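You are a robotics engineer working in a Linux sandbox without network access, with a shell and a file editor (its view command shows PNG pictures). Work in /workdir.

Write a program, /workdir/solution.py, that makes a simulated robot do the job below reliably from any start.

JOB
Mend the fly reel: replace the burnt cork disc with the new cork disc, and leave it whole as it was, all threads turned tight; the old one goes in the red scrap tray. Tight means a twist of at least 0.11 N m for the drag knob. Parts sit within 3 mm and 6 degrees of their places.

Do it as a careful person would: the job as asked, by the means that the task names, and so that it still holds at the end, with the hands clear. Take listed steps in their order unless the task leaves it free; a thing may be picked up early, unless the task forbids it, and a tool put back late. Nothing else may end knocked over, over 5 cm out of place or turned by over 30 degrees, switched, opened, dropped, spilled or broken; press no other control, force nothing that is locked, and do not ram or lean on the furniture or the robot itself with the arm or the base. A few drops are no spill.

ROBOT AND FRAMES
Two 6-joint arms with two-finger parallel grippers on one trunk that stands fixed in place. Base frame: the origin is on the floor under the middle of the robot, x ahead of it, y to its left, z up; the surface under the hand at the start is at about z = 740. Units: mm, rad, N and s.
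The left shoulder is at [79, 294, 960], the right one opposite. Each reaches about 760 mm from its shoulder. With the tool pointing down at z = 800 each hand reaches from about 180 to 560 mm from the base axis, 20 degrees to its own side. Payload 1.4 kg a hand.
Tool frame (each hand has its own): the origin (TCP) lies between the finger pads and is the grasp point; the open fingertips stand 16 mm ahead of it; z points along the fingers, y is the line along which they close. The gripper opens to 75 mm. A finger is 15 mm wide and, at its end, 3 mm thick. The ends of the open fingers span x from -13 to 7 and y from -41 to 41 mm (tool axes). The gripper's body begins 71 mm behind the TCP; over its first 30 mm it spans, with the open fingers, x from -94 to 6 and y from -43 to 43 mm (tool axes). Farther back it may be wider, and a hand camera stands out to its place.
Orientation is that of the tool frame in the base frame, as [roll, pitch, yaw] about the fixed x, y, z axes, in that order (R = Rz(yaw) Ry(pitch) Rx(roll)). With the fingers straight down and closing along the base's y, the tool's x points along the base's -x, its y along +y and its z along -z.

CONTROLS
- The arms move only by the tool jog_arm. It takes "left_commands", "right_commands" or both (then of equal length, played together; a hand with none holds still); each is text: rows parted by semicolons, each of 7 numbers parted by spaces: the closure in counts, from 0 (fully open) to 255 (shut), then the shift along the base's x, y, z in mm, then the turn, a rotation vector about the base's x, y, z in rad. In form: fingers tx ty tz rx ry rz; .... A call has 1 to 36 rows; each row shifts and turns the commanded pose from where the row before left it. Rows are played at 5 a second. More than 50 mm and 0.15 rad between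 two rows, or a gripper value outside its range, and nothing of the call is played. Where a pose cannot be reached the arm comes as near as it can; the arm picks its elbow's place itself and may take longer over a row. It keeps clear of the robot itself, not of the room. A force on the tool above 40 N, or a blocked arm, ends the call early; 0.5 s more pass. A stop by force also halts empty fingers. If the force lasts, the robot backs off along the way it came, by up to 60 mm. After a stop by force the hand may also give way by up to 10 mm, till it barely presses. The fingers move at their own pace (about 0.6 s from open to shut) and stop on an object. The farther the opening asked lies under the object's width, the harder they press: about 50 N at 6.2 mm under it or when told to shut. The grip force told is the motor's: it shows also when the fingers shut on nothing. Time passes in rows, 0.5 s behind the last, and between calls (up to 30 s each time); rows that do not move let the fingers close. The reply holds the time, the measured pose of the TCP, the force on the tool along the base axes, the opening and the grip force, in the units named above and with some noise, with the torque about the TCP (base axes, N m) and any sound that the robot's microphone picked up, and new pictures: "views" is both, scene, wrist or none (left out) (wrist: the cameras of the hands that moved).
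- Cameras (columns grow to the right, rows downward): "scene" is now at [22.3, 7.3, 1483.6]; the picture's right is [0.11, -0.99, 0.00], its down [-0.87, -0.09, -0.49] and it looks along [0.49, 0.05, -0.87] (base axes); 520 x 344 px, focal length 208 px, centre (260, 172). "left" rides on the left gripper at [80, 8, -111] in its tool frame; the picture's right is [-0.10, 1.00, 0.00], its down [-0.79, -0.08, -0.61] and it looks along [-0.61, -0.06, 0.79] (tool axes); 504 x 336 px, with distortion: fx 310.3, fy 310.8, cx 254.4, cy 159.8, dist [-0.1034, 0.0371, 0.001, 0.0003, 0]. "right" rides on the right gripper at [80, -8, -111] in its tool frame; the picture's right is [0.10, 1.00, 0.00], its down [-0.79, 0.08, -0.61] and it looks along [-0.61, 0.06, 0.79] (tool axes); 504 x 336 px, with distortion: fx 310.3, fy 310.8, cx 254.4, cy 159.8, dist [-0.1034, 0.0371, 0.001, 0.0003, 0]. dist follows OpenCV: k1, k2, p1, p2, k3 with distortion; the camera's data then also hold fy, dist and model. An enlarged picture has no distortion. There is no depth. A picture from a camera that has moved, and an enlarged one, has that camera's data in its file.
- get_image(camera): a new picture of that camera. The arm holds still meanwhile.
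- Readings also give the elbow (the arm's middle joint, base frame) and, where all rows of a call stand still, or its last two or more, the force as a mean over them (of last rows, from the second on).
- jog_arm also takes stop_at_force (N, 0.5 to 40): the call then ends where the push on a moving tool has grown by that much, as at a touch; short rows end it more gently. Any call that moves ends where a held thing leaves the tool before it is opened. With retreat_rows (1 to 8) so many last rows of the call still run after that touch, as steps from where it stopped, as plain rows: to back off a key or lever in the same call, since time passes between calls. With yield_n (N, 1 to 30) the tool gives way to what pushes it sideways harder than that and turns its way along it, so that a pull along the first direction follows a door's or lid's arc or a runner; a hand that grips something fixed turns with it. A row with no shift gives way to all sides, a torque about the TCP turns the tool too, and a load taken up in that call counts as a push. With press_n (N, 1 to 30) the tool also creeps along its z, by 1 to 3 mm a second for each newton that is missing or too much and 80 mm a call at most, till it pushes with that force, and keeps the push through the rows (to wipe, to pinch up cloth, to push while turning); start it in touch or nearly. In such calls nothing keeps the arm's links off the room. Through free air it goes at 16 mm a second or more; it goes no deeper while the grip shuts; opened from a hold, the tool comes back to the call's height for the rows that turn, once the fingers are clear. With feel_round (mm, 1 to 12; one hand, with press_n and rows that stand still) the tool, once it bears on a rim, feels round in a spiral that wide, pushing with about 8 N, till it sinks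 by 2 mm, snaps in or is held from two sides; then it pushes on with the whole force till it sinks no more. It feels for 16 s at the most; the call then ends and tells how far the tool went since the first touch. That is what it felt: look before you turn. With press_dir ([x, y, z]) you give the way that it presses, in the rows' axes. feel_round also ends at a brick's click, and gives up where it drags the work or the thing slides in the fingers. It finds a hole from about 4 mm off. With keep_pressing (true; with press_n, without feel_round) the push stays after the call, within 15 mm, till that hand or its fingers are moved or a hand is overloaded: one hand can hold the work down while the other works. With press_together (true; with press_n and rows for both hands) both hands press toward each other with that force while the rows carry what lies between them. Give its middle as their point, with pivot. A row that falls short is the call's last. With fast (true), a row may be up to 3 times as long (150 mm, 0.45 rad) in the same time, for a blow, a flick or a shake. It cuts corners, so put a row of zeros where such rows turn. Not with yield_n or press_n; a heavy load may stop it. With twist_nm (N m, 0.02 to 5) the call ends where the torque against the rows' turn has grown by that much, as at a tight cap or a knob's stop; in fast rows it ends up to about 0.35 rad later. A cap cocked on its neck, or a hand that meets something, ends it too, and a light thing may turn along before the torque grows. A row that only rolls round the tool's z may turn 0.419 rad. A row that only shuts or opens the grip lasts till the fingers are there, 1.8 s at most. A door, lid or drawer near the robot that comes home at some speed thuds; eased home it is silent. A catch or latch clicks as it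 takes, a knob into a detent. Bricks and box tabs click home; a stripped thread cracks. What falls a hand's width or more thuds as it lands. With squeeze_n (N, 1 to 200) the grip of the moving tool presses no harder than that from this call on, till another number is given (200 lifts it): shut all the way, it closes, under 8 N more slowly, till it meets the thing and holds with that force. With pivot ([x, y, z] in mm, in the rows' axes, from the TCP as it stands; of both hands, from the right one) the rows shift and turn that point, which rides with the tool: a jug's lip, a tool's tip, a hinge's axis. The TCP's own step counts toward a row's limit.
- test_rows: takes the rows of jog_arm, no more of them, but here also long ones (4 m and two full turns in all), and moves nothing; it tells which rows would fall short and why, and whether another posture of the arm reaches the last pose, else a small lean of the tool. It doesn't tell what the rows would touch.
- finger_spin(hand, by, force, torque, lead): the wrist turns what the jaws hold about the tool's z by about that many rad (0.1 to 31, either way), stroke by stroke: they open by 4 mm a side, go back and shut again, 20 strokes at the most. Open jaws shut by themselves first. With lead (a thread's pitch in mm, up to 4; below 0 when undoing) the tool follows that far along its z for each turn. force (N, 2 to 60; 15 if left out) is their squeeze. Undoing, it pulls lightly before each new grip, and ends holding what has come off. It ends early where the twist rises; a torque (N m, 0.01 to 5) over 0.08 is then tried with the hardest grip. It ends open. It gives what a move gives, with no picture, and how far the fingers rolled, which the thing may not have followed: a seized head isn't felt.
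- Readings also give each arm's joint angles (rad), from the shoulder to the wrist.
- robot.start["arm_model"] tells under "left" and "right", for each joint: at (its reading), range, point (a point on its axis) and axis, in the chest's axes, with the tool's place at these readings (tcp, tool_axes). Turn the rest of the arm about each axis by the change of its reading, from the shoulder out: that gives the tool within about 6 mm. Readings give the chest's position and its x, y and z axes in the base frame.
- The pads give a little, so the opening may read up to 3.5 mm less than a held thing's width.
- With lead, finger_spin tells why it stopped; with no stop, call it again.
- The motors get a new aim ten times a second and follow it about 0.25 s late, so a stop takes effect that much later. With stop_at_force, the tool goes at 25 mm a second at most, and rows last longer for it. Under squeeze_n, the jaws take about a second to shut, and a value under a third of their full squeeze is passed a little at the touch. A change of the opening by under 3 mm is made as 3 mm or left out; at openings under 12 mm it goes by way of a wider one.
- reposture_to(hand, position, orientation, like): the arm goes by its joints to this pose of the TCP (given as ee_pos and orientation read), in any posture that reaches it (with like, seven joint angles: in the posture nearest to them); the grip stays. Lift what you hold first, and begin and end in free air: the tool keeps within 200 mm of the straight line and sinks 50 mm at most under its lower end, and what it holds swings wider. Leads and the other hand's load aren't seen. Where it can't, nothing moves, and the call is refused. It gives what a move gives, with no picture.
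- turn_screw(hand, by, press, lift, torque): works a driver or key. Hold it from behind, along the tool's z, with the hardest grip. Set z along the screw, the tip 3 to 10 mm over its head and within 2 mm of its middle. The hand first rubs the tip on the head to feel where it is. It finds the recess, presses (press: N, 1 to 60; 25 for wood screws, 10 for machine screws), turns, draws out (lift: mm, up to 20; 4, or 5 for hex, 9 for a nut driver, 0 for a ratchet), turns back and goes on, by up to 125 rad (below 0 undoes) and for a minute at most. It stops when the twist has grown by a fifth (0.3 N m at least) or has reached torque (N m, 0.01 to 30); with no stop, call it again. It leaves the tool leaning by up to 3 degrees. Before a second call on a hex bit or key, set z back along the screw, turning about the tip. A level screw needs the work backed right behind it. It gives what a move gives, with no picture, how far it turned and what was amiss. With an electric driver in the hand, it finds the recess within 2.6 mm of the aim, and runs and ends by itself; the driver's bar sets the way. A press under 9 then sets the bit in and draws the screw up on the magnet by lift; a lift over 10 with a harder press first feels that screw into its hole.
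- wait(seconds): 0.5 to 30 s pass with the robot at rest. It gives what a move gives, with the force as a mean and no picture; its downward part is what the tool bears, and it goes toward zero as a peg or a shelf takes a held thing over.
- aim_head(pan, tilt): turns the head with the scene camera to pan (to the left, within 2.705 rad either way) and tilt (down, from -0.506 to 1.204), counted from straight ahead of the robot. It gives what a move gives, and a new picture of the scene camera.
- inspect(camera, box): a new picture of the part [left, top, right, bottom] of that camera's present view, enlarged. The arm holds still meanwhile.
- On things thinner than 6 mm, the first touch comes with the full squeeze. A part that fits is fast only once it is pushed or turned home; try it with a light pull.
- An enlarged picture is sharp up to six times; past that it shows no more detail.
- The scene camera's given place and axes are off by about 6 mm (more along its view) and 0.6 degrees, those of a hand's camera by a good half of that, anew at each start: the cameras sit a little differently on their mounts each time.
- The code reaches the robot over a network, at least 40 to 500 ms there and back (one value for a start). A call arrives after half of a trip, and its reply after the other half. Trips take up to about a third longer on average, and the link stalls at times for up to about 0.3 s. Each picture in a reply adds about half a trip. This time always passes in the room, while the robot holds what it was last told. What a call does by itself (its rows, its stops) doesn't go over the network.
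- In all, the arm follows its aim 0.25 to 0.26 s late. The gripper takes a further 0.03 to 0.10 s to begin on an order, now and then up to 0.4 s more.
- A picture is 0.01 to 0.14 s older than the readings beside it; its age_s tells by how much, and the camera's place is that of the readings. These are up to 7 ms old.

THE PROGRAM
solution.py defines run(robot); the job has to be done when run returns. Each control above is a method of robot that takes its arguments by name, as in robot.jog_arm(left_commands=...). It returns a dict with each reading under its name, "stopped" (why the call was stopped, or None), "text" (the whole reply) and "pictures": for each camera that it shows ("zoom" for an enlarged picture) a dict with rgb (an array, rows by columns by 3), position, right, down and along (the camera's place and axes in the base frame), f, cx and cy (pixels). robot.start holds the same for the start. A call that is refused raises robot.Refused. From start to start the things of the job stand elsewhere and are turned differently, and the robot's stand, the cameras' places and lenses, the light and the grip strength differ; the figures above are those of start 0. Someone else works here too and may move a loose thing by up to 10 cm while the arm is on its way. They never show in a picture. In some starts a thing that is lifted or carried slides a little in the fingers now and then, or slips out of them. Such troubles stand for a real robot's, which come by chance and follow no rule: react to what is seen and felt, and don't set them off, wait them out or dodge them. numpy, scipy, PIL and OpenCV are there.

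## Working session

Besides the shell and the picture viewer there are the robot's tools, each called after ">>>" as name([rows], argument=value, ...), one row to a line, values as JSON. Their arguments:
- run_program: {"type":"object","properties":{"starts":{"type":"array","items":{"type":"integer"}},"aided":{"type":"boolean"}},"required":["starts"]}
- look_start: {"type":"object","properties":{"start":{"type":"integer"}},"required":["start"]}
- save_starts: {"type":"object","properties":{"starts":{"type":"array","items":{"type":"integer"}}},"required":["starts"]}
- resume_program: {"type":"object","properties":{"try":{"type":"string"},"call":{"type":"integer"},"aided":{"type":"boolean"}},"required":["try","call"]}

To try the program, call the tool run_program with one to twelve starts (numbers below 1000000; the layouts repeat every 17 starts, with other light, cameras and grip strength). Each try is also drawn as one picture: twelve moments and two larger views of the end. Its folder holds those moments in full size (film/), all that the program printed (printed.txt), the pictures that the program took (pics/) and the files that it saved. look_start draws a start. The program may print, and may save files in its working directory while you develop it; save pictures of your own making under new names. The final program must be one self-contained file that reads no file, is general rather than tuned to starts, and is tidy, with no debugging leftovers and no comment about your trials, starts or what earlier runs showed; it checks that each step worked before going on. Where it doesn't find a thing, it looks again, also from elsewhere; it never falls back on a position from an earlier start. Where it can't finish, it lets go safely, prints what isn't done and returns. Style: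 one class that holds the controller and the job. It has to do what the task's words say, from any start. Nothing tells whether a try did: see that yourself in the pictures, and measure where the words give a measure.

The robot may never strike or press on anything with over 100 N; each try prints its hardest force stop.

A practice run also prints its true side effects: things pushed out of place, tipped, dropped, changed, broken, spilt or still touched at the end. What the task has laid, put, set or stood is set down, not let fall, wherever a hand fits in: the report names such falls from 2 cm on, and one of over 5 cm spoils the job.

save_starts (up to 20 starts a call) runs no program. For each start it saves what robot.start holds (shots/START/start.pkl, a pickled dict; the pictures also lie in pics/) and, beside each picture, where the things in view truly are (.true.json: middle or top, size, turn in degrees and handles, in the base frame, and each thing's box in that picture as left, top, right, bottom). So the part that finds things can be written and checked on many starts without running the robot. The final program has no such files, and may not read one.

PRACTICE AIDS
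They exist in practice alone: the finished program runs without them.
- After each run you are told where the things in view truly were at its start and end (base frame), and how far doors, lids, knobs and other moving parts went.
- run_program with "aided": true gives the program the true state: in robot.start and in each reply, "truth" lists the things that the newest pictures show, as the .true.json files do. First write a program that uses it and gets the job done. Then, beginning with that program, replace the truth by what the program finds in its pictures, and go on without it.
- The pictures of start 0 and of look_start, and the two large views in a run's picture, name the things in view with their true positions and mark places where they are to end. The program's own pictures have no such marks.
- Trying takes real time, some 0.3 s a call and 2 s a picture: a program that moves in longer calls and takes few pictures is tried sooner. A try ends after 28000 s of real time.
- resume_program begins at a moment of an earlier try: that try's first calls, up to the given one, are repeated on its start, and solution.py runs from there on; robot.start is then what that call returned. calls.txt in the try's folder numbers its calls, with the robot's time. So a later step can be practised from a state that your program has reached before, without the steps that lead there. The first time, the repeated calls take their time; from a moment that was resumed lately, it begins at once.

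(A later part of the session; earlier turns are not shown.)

View /tmp/a.png

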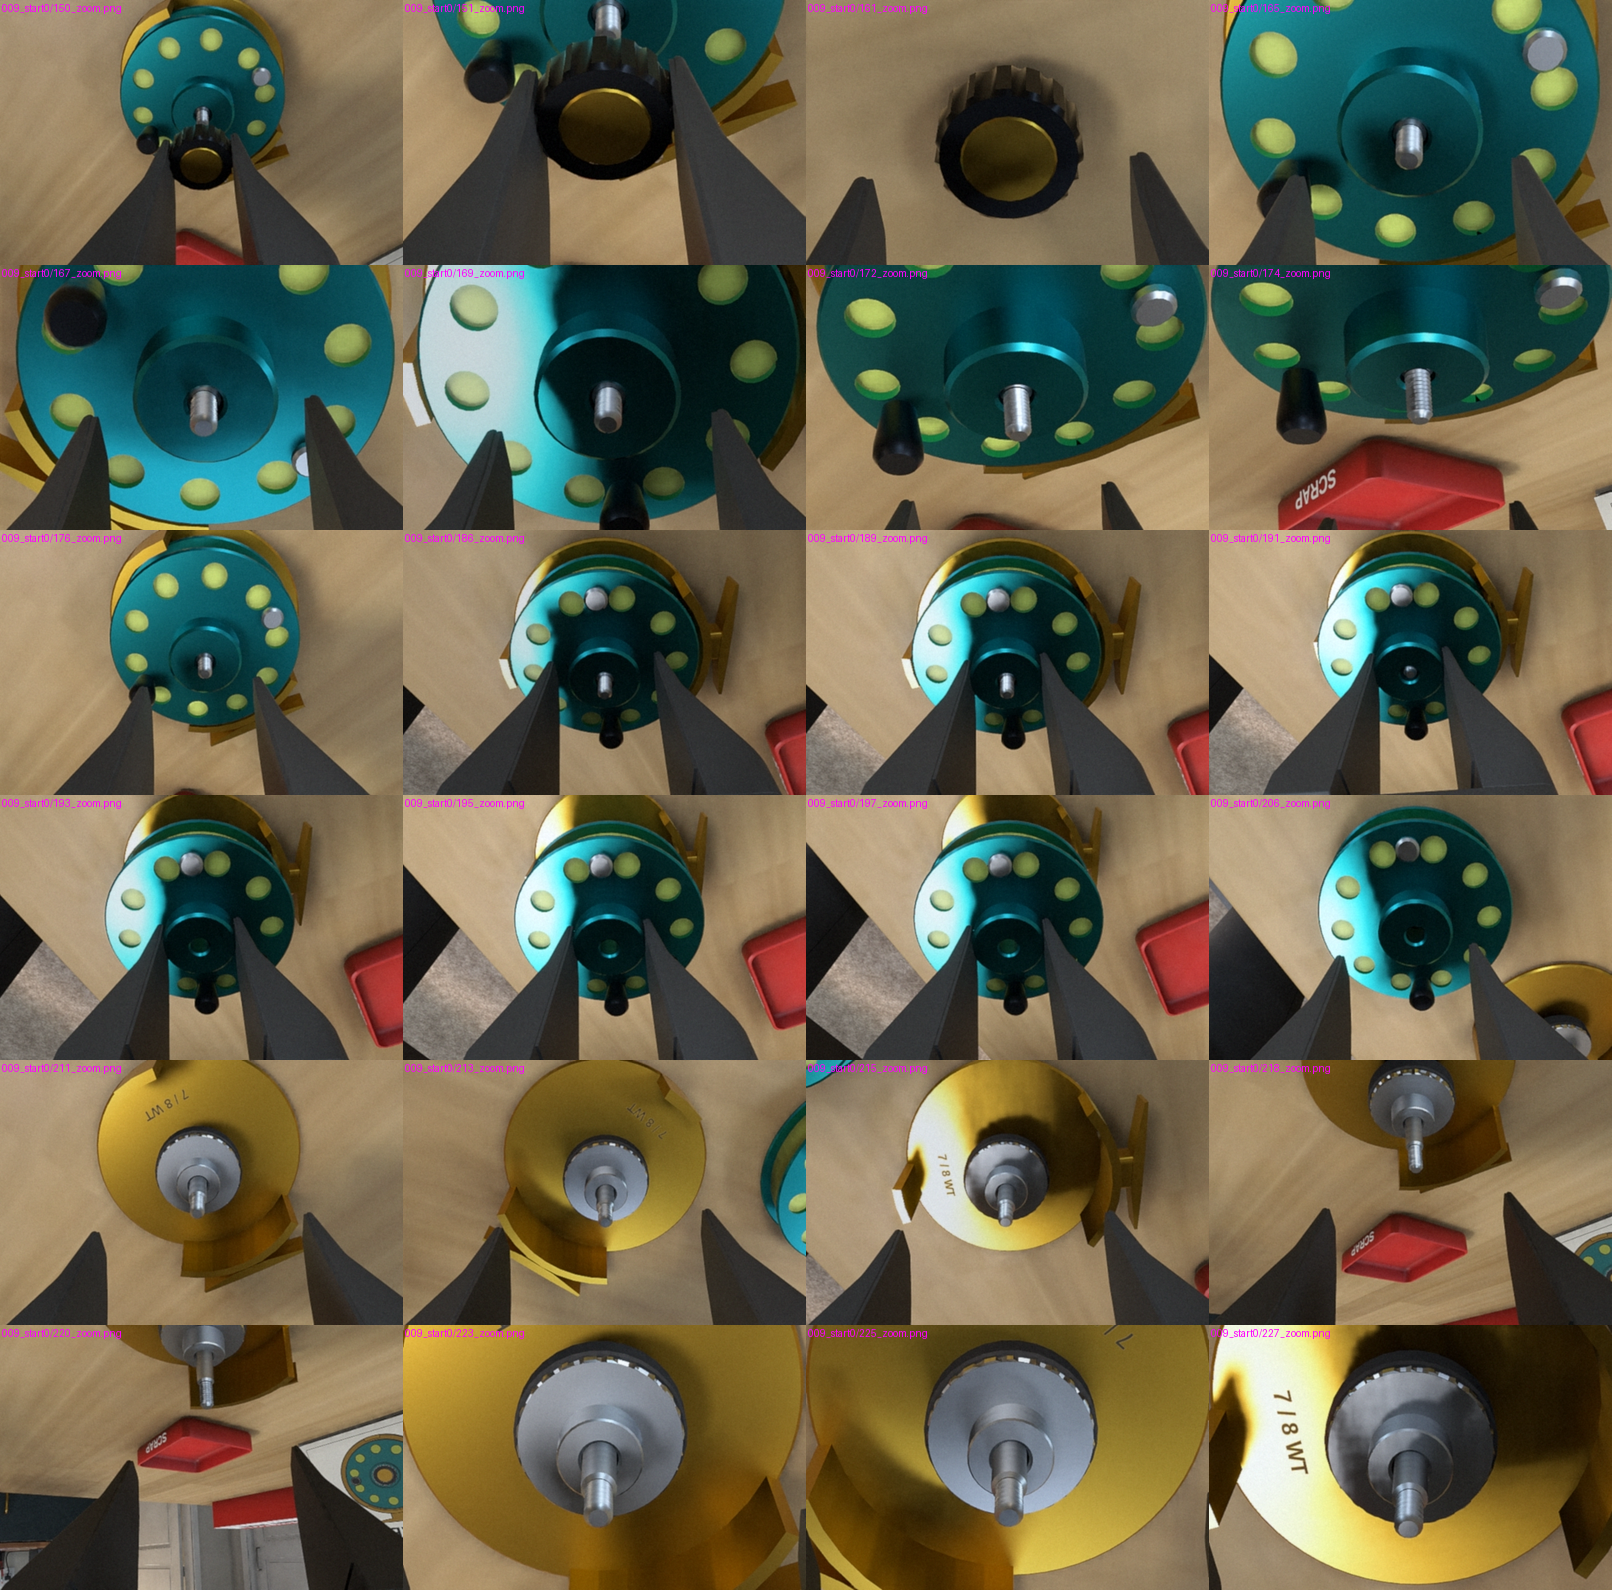

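```bash
cd /workdir; ls; ls dev runs; cat dev/core.py
```

```text
dev
mont.py
pics
runs
shots
solution.py
start0
dev:
ba.py
base.py
cal.py
cal2.py
core.py
devkit.py
e1.py
e2.py
e3.py
e4.py
e5.py
e6.py
e7.py
fing.py
fing2.py
fit0.py
fit1.py
fric.py
tool.py

runs:
002_start0
003_start0
004_start0
005_start0
005_start11
005_start2
005_start3
005_start9
006_start0
007_start0
008_start0
009_start0
import cv2
import numpy as np
from scipy.spatial.transform import Rotation

TABLE = 740.0
UP = np.array([0.0, 0.0, 1.0])
TIP = 16.0
STIFFNESS = np.array([80.0, 80, 80, 10, 10, 10])
FINGER = np.array([[-6.4, 0, 14.7], [4.7, 0, 15.9], [6.2, 2.6, 16.0], [6.4, 7.5, -11.8], [6.7, 15.85, -32.4]])
FINGER_BACK = np.array([[7.0, 36, -65], [-60, 0, -62], [-15, 0, 0]])

def turn(vector):
    return cv2.Rodrigues(np.asarray(vector, float))[0]

def turn_of(matrix):
    return Rotation.from_matrix(matrix).as_rotvec()

def pose(rotation=np.eye(3), place=(0, 0, 0)):
    result = np.eye(4)
    result[:3, :3], result[:3, 3] = rotation, place
    return result

def shifted(frame, by):
    return pose(frame[:3, :3], frame[:3, 3] + by)

def carry(frame, points):
    return points @ frame[:3, :3].T + frame[:3, 3]

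def squared(columns):
    u, _, v = np.linalg.svd(columns)
    return u @ v

def yaw_of(frame):
    return np.arctan2(frame[1, 0] - frame[0, 1], frame[0, 0] + frame[1, 1])

def wrap(angle):
    return (angle + np.pi) % (2 * np.pi) - np.pi

inv = np.linalg.inv
norm = np.linalg.norm

class Core:
    def __init__(self, robot):
        self.robot = robot
        self.now = robot.start
        self.hands = ('left', 'right')
        chest = pose(squared(np.array(self.now['chest axes']).T), self.now['chest position'])
        self.arm, self.mount, self.given_mount = {}, {}, {}
        for hand in self.hands:
            model = robot.start['arm_model'][hand]
            real = [i for i, axis in enumerate(model['axis']) if any(axis)]
            axes = np.array(model['axis'])[real] @ chest[:3, :3].T
            self.arm[hand] = dict(
                real=real, at=np.array(model['at'])[real], range=np.array(model['range'])[real],
                points=carry(chest, np.array(model['point'])[real]), axes=axes / norm(axes, axis=1)[:, None],
                tool=chest @ pose(squared(np.array(model['tool_axes']).T), model['tcp']))
            self.given_mount[hand] = inv(self.read_pose(hand)) @ self.given_camera(self.now['pictures'][hand])
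            self.mount[hand] = self.given_mount[hand]
        self.offsets = {hand: np.zeros(6) for hand in self.hands}
        self.shift = {hand: np.zeros(3) for hand in self.hands}
        self.sightings = {hand: [] for hand in self.hands}
        self.closure = {hand: 0 for hand in self.hands}

    def call(self, name, **arguments):
        reply = getattr(self.robot, name)(**arguments)
        if 'left_ee_pos' in reply:
            self.now = reply
        return reply

    # ---- kinematics
    def chain(self, hand, angles):
        arm = self.arm[hand]
        frame, axes, points = np.eye(4), [], []
        for axis, point, angle in zip(arm['axes'], arm['points'], angles - arm['at']):
            axes.append(frame[:3, :3] @ axis)
            points.append(carry(frame, point))
            rotation = turn(axis * angle)
            frame = frame @ pose(rotation, point - rotation @ point)
        return frame @ arm['tool'], np.array(axes), np.array(points)

    def solve(self, hand, tool, angles):
        for _ in range(40):
            frame, axes, points = self.chain(hand, angles)
            miss = np.r_[tool[:3, 3] - frame[:3, 3], 200 * turn_of(tool[:3, :3] @ frame[:3, :3].T)]
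            if norm(miss) < 0.01:
                return angles
            jacobian = np.c_[np.cross(axes, frame[:3, 3] - points), 200 * axes]
            step = np.linalg.solve(jacobian @ jacobian.T + 4 * np.eye(6), jacobian @ miss)
            angles = angles + step * min(1, 0.4 / abs(step).max())
        return None

    def read_pose(self, hand):
        return pose(Rotation.from_euler('xyz', self.now[hand + '_orientation']).as_matrix(), self.now[hand + '_ee_pos'])

    def read_angles(self, hand, tool=None):
        rough = np.array(self.now[hand + '_joint angles'])[self.arm[hand]['real']]
        fine = self.solve(hand, self.read_pose(hand) if tool is None else tool, rough)
        return rough if fine is None else fine

    def true_chain(self, hand, angles):
        tool, axes, points = self.chain(hand, angles + self.offsets[hand])
        return shifted(tool, self.shift[hand]), axes, points + self.shift[hand]

    def true_solve(self, hand, tool, angles):
        found = self.solve(hand, shifted(tool, -self.shift[hand]), angles + self.offsets[hand])
        return None if found is None else found - self.offsets[hand]

    def tool(self, hand):
        return self.true_chain(hand, self.read_angles(hand))[0]

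    def bearing(self, hand, place):
        x, y = place[:2] - self.arm[hand]['points'][0][:2]
        return np.arctan2(y, x)

    def posture(self, hand, tool, margin=0.06):
        """Motor angles for a true pose, or None out of reach."""
        arm = self.arm[hand]
        out = self.bearing(hand, tool[:3, 3])
        swing = wrap(out - self.bearing(hand, arm['tool'][:3, 3])) * arm['axes'][0][2]
        roll = wrap(np.arctan2(-tool[0, 1], tool[1, 1]) - out) * np.sign(arm['axes'][5][2])
        angles = self.true_solve(hand, tool, np.array([arm['at'][0] + swing, 0.6, 1.4, 1.0, 1.57, roll]))
        if angles is None:
            return None
        low, high = arm['range'].T
        low = np.maximum(low, [-9, -9, 0.42, -9, -9, -9])
        return angles if np.all(angles > low + margin) and np.all(angles < high - margin) else None

    @staticmethod
    def downward(place, yaw, lean=0.0):
        return pose(turn(UP * yaw) @ turn([0, -lean, 0]) @ np.diag([-1.0, 1, -1]), place)

    # ---- moving
    def rows(self, hand, tool, step=30.0):
        """Rows that take the tool straight from where it is to a true pose."""
        first, last = self.read_angles(hand), self.posture(hand, tool, 0.0)
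        if last is None:
            raise RuntimeError(f'the {hand} hand does not reach {tool[:3, 3].round()}')
        here = self.tool(hand)
        count = int(max(1, np.ceil(norm(tool[:3, 3] - here[:3, 3]) / step),
                        np.ceil(norm(turn_of(tool[:3, :3] @ here[:3, :3].T)) / 0.11), np.ceil(abs(last - first)[5] / 0.13)))
        rows, before = [], self.read_pose(hand)
        for share in np.arange(1, count + 1) / count:
            angles = first + (last - first) * share
            wanted = pose(self.true_chain(hand, angles)[0][:3, :3], here[:3, 3] + (tool[:3, 3] - here[:3, 3]) * share)
            straight = self.true_solve(hand, wanted, angles)
            after = self.chain(hand, angles if straight is None else straight)[0]
            rows.append(np.r_[after[:3, 3] - before[:3, 3], turn_of(after[:3, :3] @ before[:3, :3].T)])
            before = after
        return rows

    def play(self, hand, rows, **options):
        for first in range(0, len(rows), 36):
            text = ';'.join(f'{self.closure[hand]} ' + ' '.join(f'{v:.5f}' for v in row) for row in rows[first:first + 36])
            reply = self.call('jog_arm', **{hand + '_commands': text}, **options)
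            if reply['stopped']:
                break
        return reply

    def loaded(self, hand, angles, push):
        """The pose to command so that the tool, blocked at these motor angles, pushes down with this force."""
        tool, axes, points = self.chain(hand, angles)
        torques = np.cross(axes, tool[:3, 3] - points)[:, 2] * push / 1000
        return self.chain(hand, angles - torques / STIFFNESS)[0]

    @staticmethod
    def steps(poses):
        rows = []
        for before, after in zip(poses[:-1], poses[1:]):
            row = np.r_[after[:3, 3] - before[:3, 3], turn_of(after[:3, :3] @ before[:3, :3].T)]
            parts = int(np.ceil(max(norm(row[:3]) / 40, norm(row[3:]) / 0.145, 1e-6)))
            rows += [row / parts] * parts
        return rows

    def twist(self, hand, angle, push, rise=0.0, pace=0.13, **options):
        angles, tool = self.read_angles(hand), self.tool(hand)
        poses = [self.loaded(hand, angles, push * share) for share in (0, 0.5, 1, 1)]
        count = int(np.ceil(abs(angle) / pace))
        for share in np.arange(1, count + 1) / count:
            angles = self.true_solve(hand, pose(turn(UP * angle * share) @ tool[:3, :3], tool[:3, 3] + UP * rise * share), angles)
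            poses.append(self.loaded(hand, angles, push))
        self.play(hand, self.steps(poses), **options)
        self.show(hand, 'turned')
        return self.play(hand, self.steps([self.loaded(hand, angles, push * share) for share in (1, 0.5, 0)]))

    def move(self, hand, tool, step=30.0, **options):
        return self.play(hand, self.rows(hand, tool, step), **options)

    def settle(self, hand, tool, within=0.6, tries=5):
        for _ in range(tries):
            here = self.tool(hand)
            miss = tool[:3, 3] - here[:3, 3]
            if norm(miss * [1, 1, 0.6]) < within and norm(turn_of(tool[:3, :3] @ here[:3, :3].T)) < 0.012 * within:
                break
            self.move(hand, tool)

    def fingers(self, hand, gap, **options):
        self.closure[hand] = int(np.clip(round(255 * (1 - gap / 75.2)), 0, 255))
        return self.play(hand, [np.zeros(6)] * 2, **options)

    # ---- pictures
    @staticmethod
    def given_camera(picture):
        return pose(squared(np.c_[picture['right'], picture['down'], picture['along']]), picture['position'])

    def view(self, picture, hand=None):
        smooth = cv2.GaussianBlur(np.sqrt(picture['rgb'].astype(np.float32) * 255), (0, 0), 0.8)
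        view = dict(rgb=picture['rgb'], f=picture['f'], centre=np.array([picture['cx'], picture['cy']]),
                    camera=self.given_camera(picture), hand=hand, free=np.ones(smooth.shape[:2], np.uint8),
                    slopes=(cv2.Sobel(smooth, -1, 1, 0) / 8, cv2.Sobel(smooth, -1, 0, 1) / 8))
        if hand:
            view['angles'] = self.read_angles(hand, view['camera'] @ inv(self.given_mount[hand]))
            view['tool'] = self.true_chain(hand, view['angles'])[0]
            view['camera'] = view['tool'] @ self.mount[hand]
            for side in (-1, 1):
                corners = (np.r_[FINGER, FINGER_BACK] + [0, self.now[hand + '_finger_gap'] / 2, 0]) * [1, side, 1]
                cv2.fillPoly(view['free'], [self.project(view, carry(view['tool'], corners)).round().astype(np.int32)], 0)
            view['free'] = cv2.erode(view['free'], np.ones((7, 7), np.uint8))
        return view

    @staticmethod
    def project(view, points):
        local = carry(inv(view['camera']), np.atleast_2d(points))
        return view['centre'] + view['f'] * local[:, :2] / local[:, 2:]

    def enlarge(self, camera, place, radius):
        """An enlarged picture that shows a ball of this radius round a place."""
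        whole = self.robot.start['pictures'][camera]
        frame = self.head if camera == 'scene' else self.tool(camera) @ self.mount[camera]
        local = carry(inv(frame), place)
        size = np.array(whole['rgb'].shape[1::-1], float)
        half = size / 2 * np.clip(2 * whole['f'] * radius / local[2] / size[1], 1 / 6, 1)
        slope = local[:2] / local[2]
        slope = slope * (1 + whole.get('dist', [0])[0] * min(slope @ slope, 1))
        middle = np.clip([whole['cx'], whole['cy']] + whole['f'] * slope, half, size - half)
        box = [int(v) for v in np.r_[middle - half, middle + half].round()]
        picture = self.call('inspect', camera=camera, box=box)['pictures']['zoom']
        return self.view(picture, None if camera == 'scene' else camera)

    # ---- fitting shapes
    @staticmethod
    def hidden(points, eye, solids):
        result, sight = np.zeros(len(points), bool), eye - points
        for x, y, radius, low, high in solids:
            offset = points[:, :2] - [x, y]
            a, b = (sight[:, :2] ** 2).sum(1) + 1e-9, (offset * sight[:, :2]).sum(1)
            square = b * b - a * ((offset ** 2).sum(1) - (radius - 0.25) ** 2)
            root = np.sqrt(np.maximum(square, 0))
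            levels = (np.array([[low + 0.25], [high - 0.25]]) - points[:, 2]) / sight[:, 2]
            enter = np.maximum(np.maximum((-b - root) / a, levels.min(0)), 0)
            result |= (square > 0) & (np.minimum((root - b) / a, levels.max(0)) > enter)
        return result

    def outline(self, view, shape, frame):
        eye = carry(inv(frame), view['camera'][:3, 3])
        density = view['f'] / norm(eye) / 5
        points, tangents = [], []
        for x, y, radius, z in shape.get('rings', ()):
            count = int(np.clip(2 * np.pi * radius * density, 10, 200))
            angle = np.arange(count) * 2 * np.pi / count
            points.append([x, y, z] + radius * np.c_[np.cos(angle), np.sin(angle), 0 * angle])
            tangents.append(np.c_[-np.sin(angle), np.cos(angle), 0 * angle])
        lines = [np.array(line, float) for line in shape.get('lines', ())]
        for radius, low, high in shape.get('flanks', ()):
            for side in (-1, 1):
                angle = np.arctan2(eye[1], eye[0]) + side * np.arccos(min(1, radius / norm(eye[:2])))
                lines.append(np.array([[radius * np.cos(angle), radius * np.sin(angle), z] for z in (low, high)]))
        for line in lines:
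            for a, b in zip(line[:-1], line[1:]):
                count = int(max(2, norm(b - a) * density))
                points.append(a + np.outer((np.arange(count) + 0.5) / count, b - a))
                tangents.append(np.tile((b - a) / norm(b - a), (count, 1)))
        points, tangents = np.vstack(points), np.vstack(tangents)
        seen = ~self.hidden(points, eye, shape.get('solids', ()))
        world = carry(frame, points[seen])
        pixels = self.project(view, world)
        along = self.project(view, carry(frame, points[seen] + 0.1 * tangents[seen])) - pixels
        return world, pixels, along[:, ::-1] * [-1, 1] / norm(along, axis=1)[:, None]

    def refine(self, view, shape, frame, spread=(10, 10, 10, 0.05, 0.05, 0.1), reaches=(8, 6, 4, 3, 2, 2)):
        height, width = view['free'].shape
        moved, prior = np.zeros(6), np.diag(1 / np.array(spread) ** 2)
        for reach in reaches:
            world, pixels, normals = self.outline(view, shape, frame)
            total = len(world)
            keep = np.all((pixels > 3) & (pixels < [width - 4, height - 4]), axis=1)
            keep[keep] = view['free'][pixels[keep, 1].astype(int), pixels[keep, 0].astype(int)] > 0
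            world, pixels, normals = world[keep], pixels[keep], normals[keep]
            if len(world) < 0.25 * total:
                return frame, 0.0
            steps = np.arange(-reach, reach + 0.01, 0.25)
            spots = (pixels[:, None] + steps[:, None] * normals[:, None] - 0.5).astype(np.float32)
            gx, gy = (cv2.remap(slope, spots[..., 0], spots[..., 1], cv2.INTER_CUBIC, borderMode=cv2.BORDER_REPLICATE)
                      for slope in view['slopes'])
            nx, ny = normals.T[:, :, None, None]
            across, along = norm(gx * nx + gy * ny, axis=2), norm(gx * ny - gy * nx, axis=2)
            peak = (across >= np.roll(across, 1, 1)) & (across > np.roll(across, -1, 1)) & (across > np.maximum(2 * along, 2.5))
            peak[:, [0, -1]] = False
            merit = peak * np.minimum(across, 15) * np.exp(-0.5 * (steps / (0.6 * reach)) ** 2)
            miss, found = steps[merit.argmax(1)], merit.max(1) > 0
            local = carry(inv(view['camera']), world)
            pull = np.c_[normals, -(normals * local[:, :2]).sum(1) / local[:, 2]] * view['f'] / local[:, 2:]
            pull = pull @ view['camera'][:3, :3].T
            jacobian, step = np.c_[pull, np.cross(world - frame[:3, 3], pull)], np.zeros(6)
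            for _ in range(6):
                weight = found / (1 + ((miss - jacobian @ step) * 4 / reach) ** 2)
                step = np.linalg.solve(jacobian.T @ (jacobian * weight[:, None]) + prior, jacobian.T @ (weight * miss) - prior @ moved)
            moved += step
            frame = pose(turn(step[3:]) @ frame[:3, :3], frame[:3, 3] + step[:3])
        return frame, float(np.mean(found & (abs(miss - jacobian @ step) < 1.2)))

    def search(self, view, shape, frame, radius, scales=(0.96, 1.0, 1.04)):
        gx, gy = view['slopes']
        height, width = view['free'].shape
        eye, camera = view['camera'][:3, 3], view['camera'][:3, :3]
        reach = int(radius * view['f'] / norm(frame[:3, 3] - eye)) + 1
        layers = []
        for angle in np.arange(12) * np.pi / 12:
            c, s = np.float32(np.cos(angle)), np.float32(np.sin(angle))
            layer = np.clip((norm(gx * c + gy * s, axis=2) - 2 * norm(gy * c - gx * s, axis=2)) / 6, 0, 1) * view['free']
            layers.append(np.pad(cv2.GaussianBlur(cv2.dilate(layer, np.ones((3, 3))), (0, 0), 1.5), 2 * reach))
        best, result = -1, frame
        for scale in scales:
            trial = pose(frame[:3, :3], eye + (frame[:3, 3] - eye) * scale)
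            _, pixels, normals = self.outline(view, shape, trial)
            votes = np.zeros((2 * reach + 1,) * 2, np.float32)
            for (u, v), layer in zip(pixels.astype(int), np.round(np.arctan2(normals[:, 1], normals[:, 0]) * 12 / np.pi).astype(int) % 12):
                if -reach <= u < width + reach and -reach <= v < height + reach:
                    votes += layers[layer][v + reach:v + 3 * reach + 1, u + reach:u + 3 * reach + 1]
            if votes.max() / len(pixels) > best:
                best = votes.max() / len(pixels)
                v, u = np.unravel_index(votes.argmax(), votes.shape)
                depth = (trial[:3, 3] - eye) @ camera[:, 2]
                result = shifted(trial, camera[:, :2] @ [u - reach, v - reach] * depth / view['f'])
        return result

    # ---- calibration
    def find_mount(self, hand):
        view = self.enlarge(hand, self.tool(hand)[:3, 3], 52)
        view['free'][:] = 1
        shape = dict(lines=[(FINGER + [0, self.now[hand + '_finger_gap'] / 2, 0]) * [1, side, 1] for side in (-1, 1)])
        guess = self.search(view, shape, view['tool'], 14, (0.94, 0.97, 1.0, 1.03, 1.06))
        seen, quality = self.refine(view, shape, guess, (4, 4, 4, 0.003, 0.003, 0.003))
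        self.mount[hand] = inv(seen) @ view['camera']
        return quality

    def learn(self, view, frame, height, mark=None, lean_sd=0.003, keyed=False):
        hand = view['hand']
        sightings = self.sightings[hand]
        sightings.append((view['angles'], inv(view['tool']) @ frame, height, mark, lean_sd, keyed))
        marks = list({sighting[3] for sighting in sightings})
        size = 9 + 3 * len(marks)
        for _ in range(3):
            rows, misses, first = [], [], {}
            for angles, seen, level, mark, lean, keyed in sightings:
                tool, axes, points = self.true_chain(hand, angles)
                thing = tool @ seen
                block = np.zeros((6, size))
                block[:, :6] = np.c_[np.cross(axes, thing[:3, 3] - points), axes].T
                block[:3, 6:9] = np.eye(3)
                block[[0, 1, 5], 9 + 3 * marks.index(mark) + np.arange(3)] = -1
                base = first.setdefault(mark, thing)
                miss = np.r_[base[:2, 3] - thing[:2, 3], level - thing[2, 3], np.cross(thing[:3, 2], UP)[:2],
                             wrap(yaw_of(base) - yaw_of(thing))]
                weight = np.array([1 / 0.7, 1 / 0.7, 1 / 0.6, 1 / lean, 1 / lean, keyed / 0.004])
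                weight[[0, 1, 5]] *= mark is not None
                rows.append(block * weight[:, None])
                misses.append(miss * weight)
            tool, axes, points = self.true_chain(hand, sightings[0][0])
            rows.append(np.c_[np.cross(axes, tool[:3, 3] - points).T, np.eye(3), np.zeros((3, size - 9))] / 7)
            misses.append((self.chain(hand, sightings[0][0])[0] - tool)[:3, 3] / 7)
            spread = np.r_[0.008, 0.007, 0.01, 0.045, 0.04, 0.045, 20, 20, 5, [100] * (size - 9)]
            rows.append(np.diag(1 / spread))
            misses.append(np.r_[[0, -0.003, 0.014, 0, 0, 0] - self.offsets[hand], -self.shift[hand], np.zeros(size - 9)] / spread)
            step = np.linalg.lstsq(np.vstack(rows), np.concatenate(misses), rcond=None)[0]
            self.offsets[hand], self.shift[hand] = self.offsets[hand] + step[:6], self.shift[hand] + step[6:9]
        return self.true_chain(hand, view['angles'])[0] @ sightings[-1][1]
```

```bash
cd /workdir; cat dev/devkit.py; cat dev/e7.py
```

```text
import pickle
np.set_printoptions(precision=2,suppress=True,linewidth=200)
class Dev(Core):
    def __init__(s,robot):
        s.log=[]; s.truth={}; s.out=open('out.txt','w'); s.note(robot.start,'start',{}); super().__init__(robot)
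    def note(s,o,name,kw):
        for t in (o.get('truth') or []): s.truth[t['name']]=t
        s.log.append((len(s.log),name,kw,{k:(v if k!='pictures' else {c:{a:b for a,b in p.items() if a!='rgb'} for c,p in v.items()}) for k,v in o.items()}))
    def call(s,name,**kw):
        o=super().call(name,**kw); s.note(o,name,kw)
        if o['stopped']: s.p('  STOP',name,o['stopped'])
        return o
    def p(s,*a): print(len(s.log)-1,*a,file=s.out,flush=True)
    def show(s,h,tag=''):
        o=s.now; T=s.tool(h)
        s.p(tag,'t',o['time_s'],T[:3,3],np.degrees(Rotation.from_matrix(T[:3,:3]@np.diag([-1.,1,-1])).as_euler('xyz')),'F',o[h+'_ft_force'],'T',o[h+'_torque'],'gap',o[h+'_finger_gap'],o[h+'_gripper_force'])
    def extra(s,o): 
        L=o['text'].split('\n'); s.p('   ',[l for l in L if not l.startswith(('left','right','time','chest','head'))])
    def tr(s,*names): s.p('   truth',[(n,s.truth[n]['centre'],s.truth[n]['yaw'],s.truth[n]['tilt']) for n in s.truth if any(k in n for k in names)])
    def save(s): pickle.dump(s.log,open('log.pkl','wb'))
SPOOL=dict(rings=[(0,0,46,0),(0,0,17,11.7),(-35.6,0,4.6,3.2)]+[(35*np.cos(a),35*np.sin(a),5.5,0) for a in np.radians(18+36*np.arange(10))],
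  solids=[(0,0,46,-3,0),(0,0,46,-27,-24.4),(0,0,42,-27,0),(0,0,17,0,11.7),(35,0,6,0,17),(-35.6,0,4.6,0,3.2)])
REEL=dict(rings=SPOOL['rings']+[(0,0,9.1,30.5),(0,0,52,-32.8)],solids=SPOOL['solids']+[(0,0,14,15,30)])
def prepare(d,h):
    T=d.truth['reel spool']; F=pose(turn(UP*np.radians(T['yaw'])),T['centre'][:2]+[776.])
    o='right' if h=='left' else 'left'
    d.move(o,d.downward(np.array([250,500*(1 if o=='left' else -1),1000.]),0))
    a=d.bearing(h,F[:3,3])
    d.move(h,d.downward(F[:3,3]+[0,0,120],a))
    d.p('mount',d.find_mount(h),(d.mount[h]-d.given_mount[h])[:3,3])
    for z,y,l in ((90,0,0),(65,1.2,0),(65,-1.2,0),(65,0,.3),(60,0,0)):
        d.move(h,d.downward(F[:3,3]+[0,0,z],a+y,l))
        v=d.enlarge(h,F[:3,3],62); G,q=d.refine(v,REEL,d.search(v,REEL,F,25))
        F=d.learn(v,G,776,'reel',keyed=True); d.p(q,G[:3,3],F[:3,3],np.degrees(d.offsets[h]),d.shift[h])
    return F,a
def look(d,h,F,shape=REEL,r=62,sr=10,tag='look'):
    v=d.enlarge(h,F[:3,3],r); G,q=d.refine(v,shape,d.search(v,shape,F,sr))
    d.p(tag,round(q,2),G[:3,3],np.degrees(G[:2,2]),round(np.degrees(yaw_of(G)),1),'in tool',(inv(v['tool'])@G)[:3,3]); return G
def undo(d,h,F,a):
    d.fingers(h,38); a0=a-1.7
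    d.move(h,d.downward(F[:3,3]+[0,0,55],a0)); F=look(d,h,F)
    d.settle(h,d.downward(F[:3,3]+[0,0,48],a0)); d.settle(h,d.downward(F[:3,3]+[0,0,32],a0))
    for k in range(12):
        d.fingers(h,0,squeeze_n=200); d.twist(h,3.4,10,.54); d.fingers(h,38)
        d.settle(h,d.downward(F[:3,3]+[0,0,32+min(6,.54*(k+1))],a0 if k<11 else a))
    return look(d,h,F)
def survey(d,h,c,a,r,z=30):
    for y,l,dz in ((0,0,0),(1.2,0,0),(-1.2,0,0),(0,.5,0),(0,.75,5)):
        d.move(h,d.downward(c+[0,0,z+dz],a+y,l)); d.enlarge(h,c,r)
    d.move(h,d.downward(c+[0,0,z],a))
def lay(d,h,xy,z,gap,yaw=None):
    T=d.tool(h); p=np.r_[xy,z]; a=d.bearing(h,p) if yaw is None else yaw
    d.move(h,d.downward(np.r_[xy,T[2,3]],a)); d.move(h,d.downward(p+[0,0,12],a)); d.settle(h,d.downward(p+[0,0,5],a),1,2); d.show(h,'above')
    d.play(h,[np.r_[0,0,-4,0,0,0]]*2+[np.zeros(6)]*2); d.show(h,'down'); d.fingers(h,gap); d.show(h,'let go')
    d.move(h,d.downward(p+[0,0,35],a)); return a
def run(robot):
    d=Dev(robot); h='left'
    try:
        F,a=prepare(d,h); F=undo(d,h,F,a); c=F[:3,3]
        d.settle(h,d.downward(c+[0,0,38],a)); d.fingers(h,0,squeeze_n=20)
        d.move(h,d.downward(c+[0,0,65],a),5); d.show(h,'knob up'); d.enlarge(h,c+[0,0,30],62); d.enlarge(h,d.tool(h)[:3,3],25); d.tr('reel f','knob','spool')
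        d.move(h,d.downward(c+[0,0,90],a))
        b=lay(d,h,[315,240],760,42); d.enlarge(h,np.array([315,240,750.]),25); d.tr('knob')
        d.move(h,d.downward(np.array([315,240,860.]),b)); d.move(h,d.downward(c+[0,0,80],a))
        survey(d,h,c+[0,0,12],a,30,40)
        F=look(d,h,F,SPOOL); c=F[:3,3]; y=a+wrap(2*(yaw_of(F)-a))/2
        d.fingers(h,48); d.settle(h,d.downward(c+[0,0,35],y)); d.settle(h,d.downward(c+[0,0,18.5],y)); look(d,h,F,SPOOL)
        d.fingers(h,0,squeeze_n=40); look(d,h,F,SPOOL); d.show(h,'spool grip')
        for z in (35,55,75,95):
            d.move(h,d.downward(c+[0,0,z],y),5); d.show(h,'lift'); look(d,h,shifted(F,[0,0,z-18.5]),SPOOL); d.tr('reel f','spool')
        b=lay(d,h,[335,135],740+27+18.5,48,y); d.enlarge(h,np.array([335,135,760.]),62); d.tr('spool')
        d.move(h,d.downward(np.array([335,135,860.]),b)); d.move(h,d.downward(c+[0,0,80],a)); d.fingers(h,75)
        survey(d,h,c+[0,0,-10],a,60,62); survey(d,h,c+[0,0,-5],a,30,57)
        d.p(list(d.truth.values())); d.p(c,a)
    finally: d.save()
```

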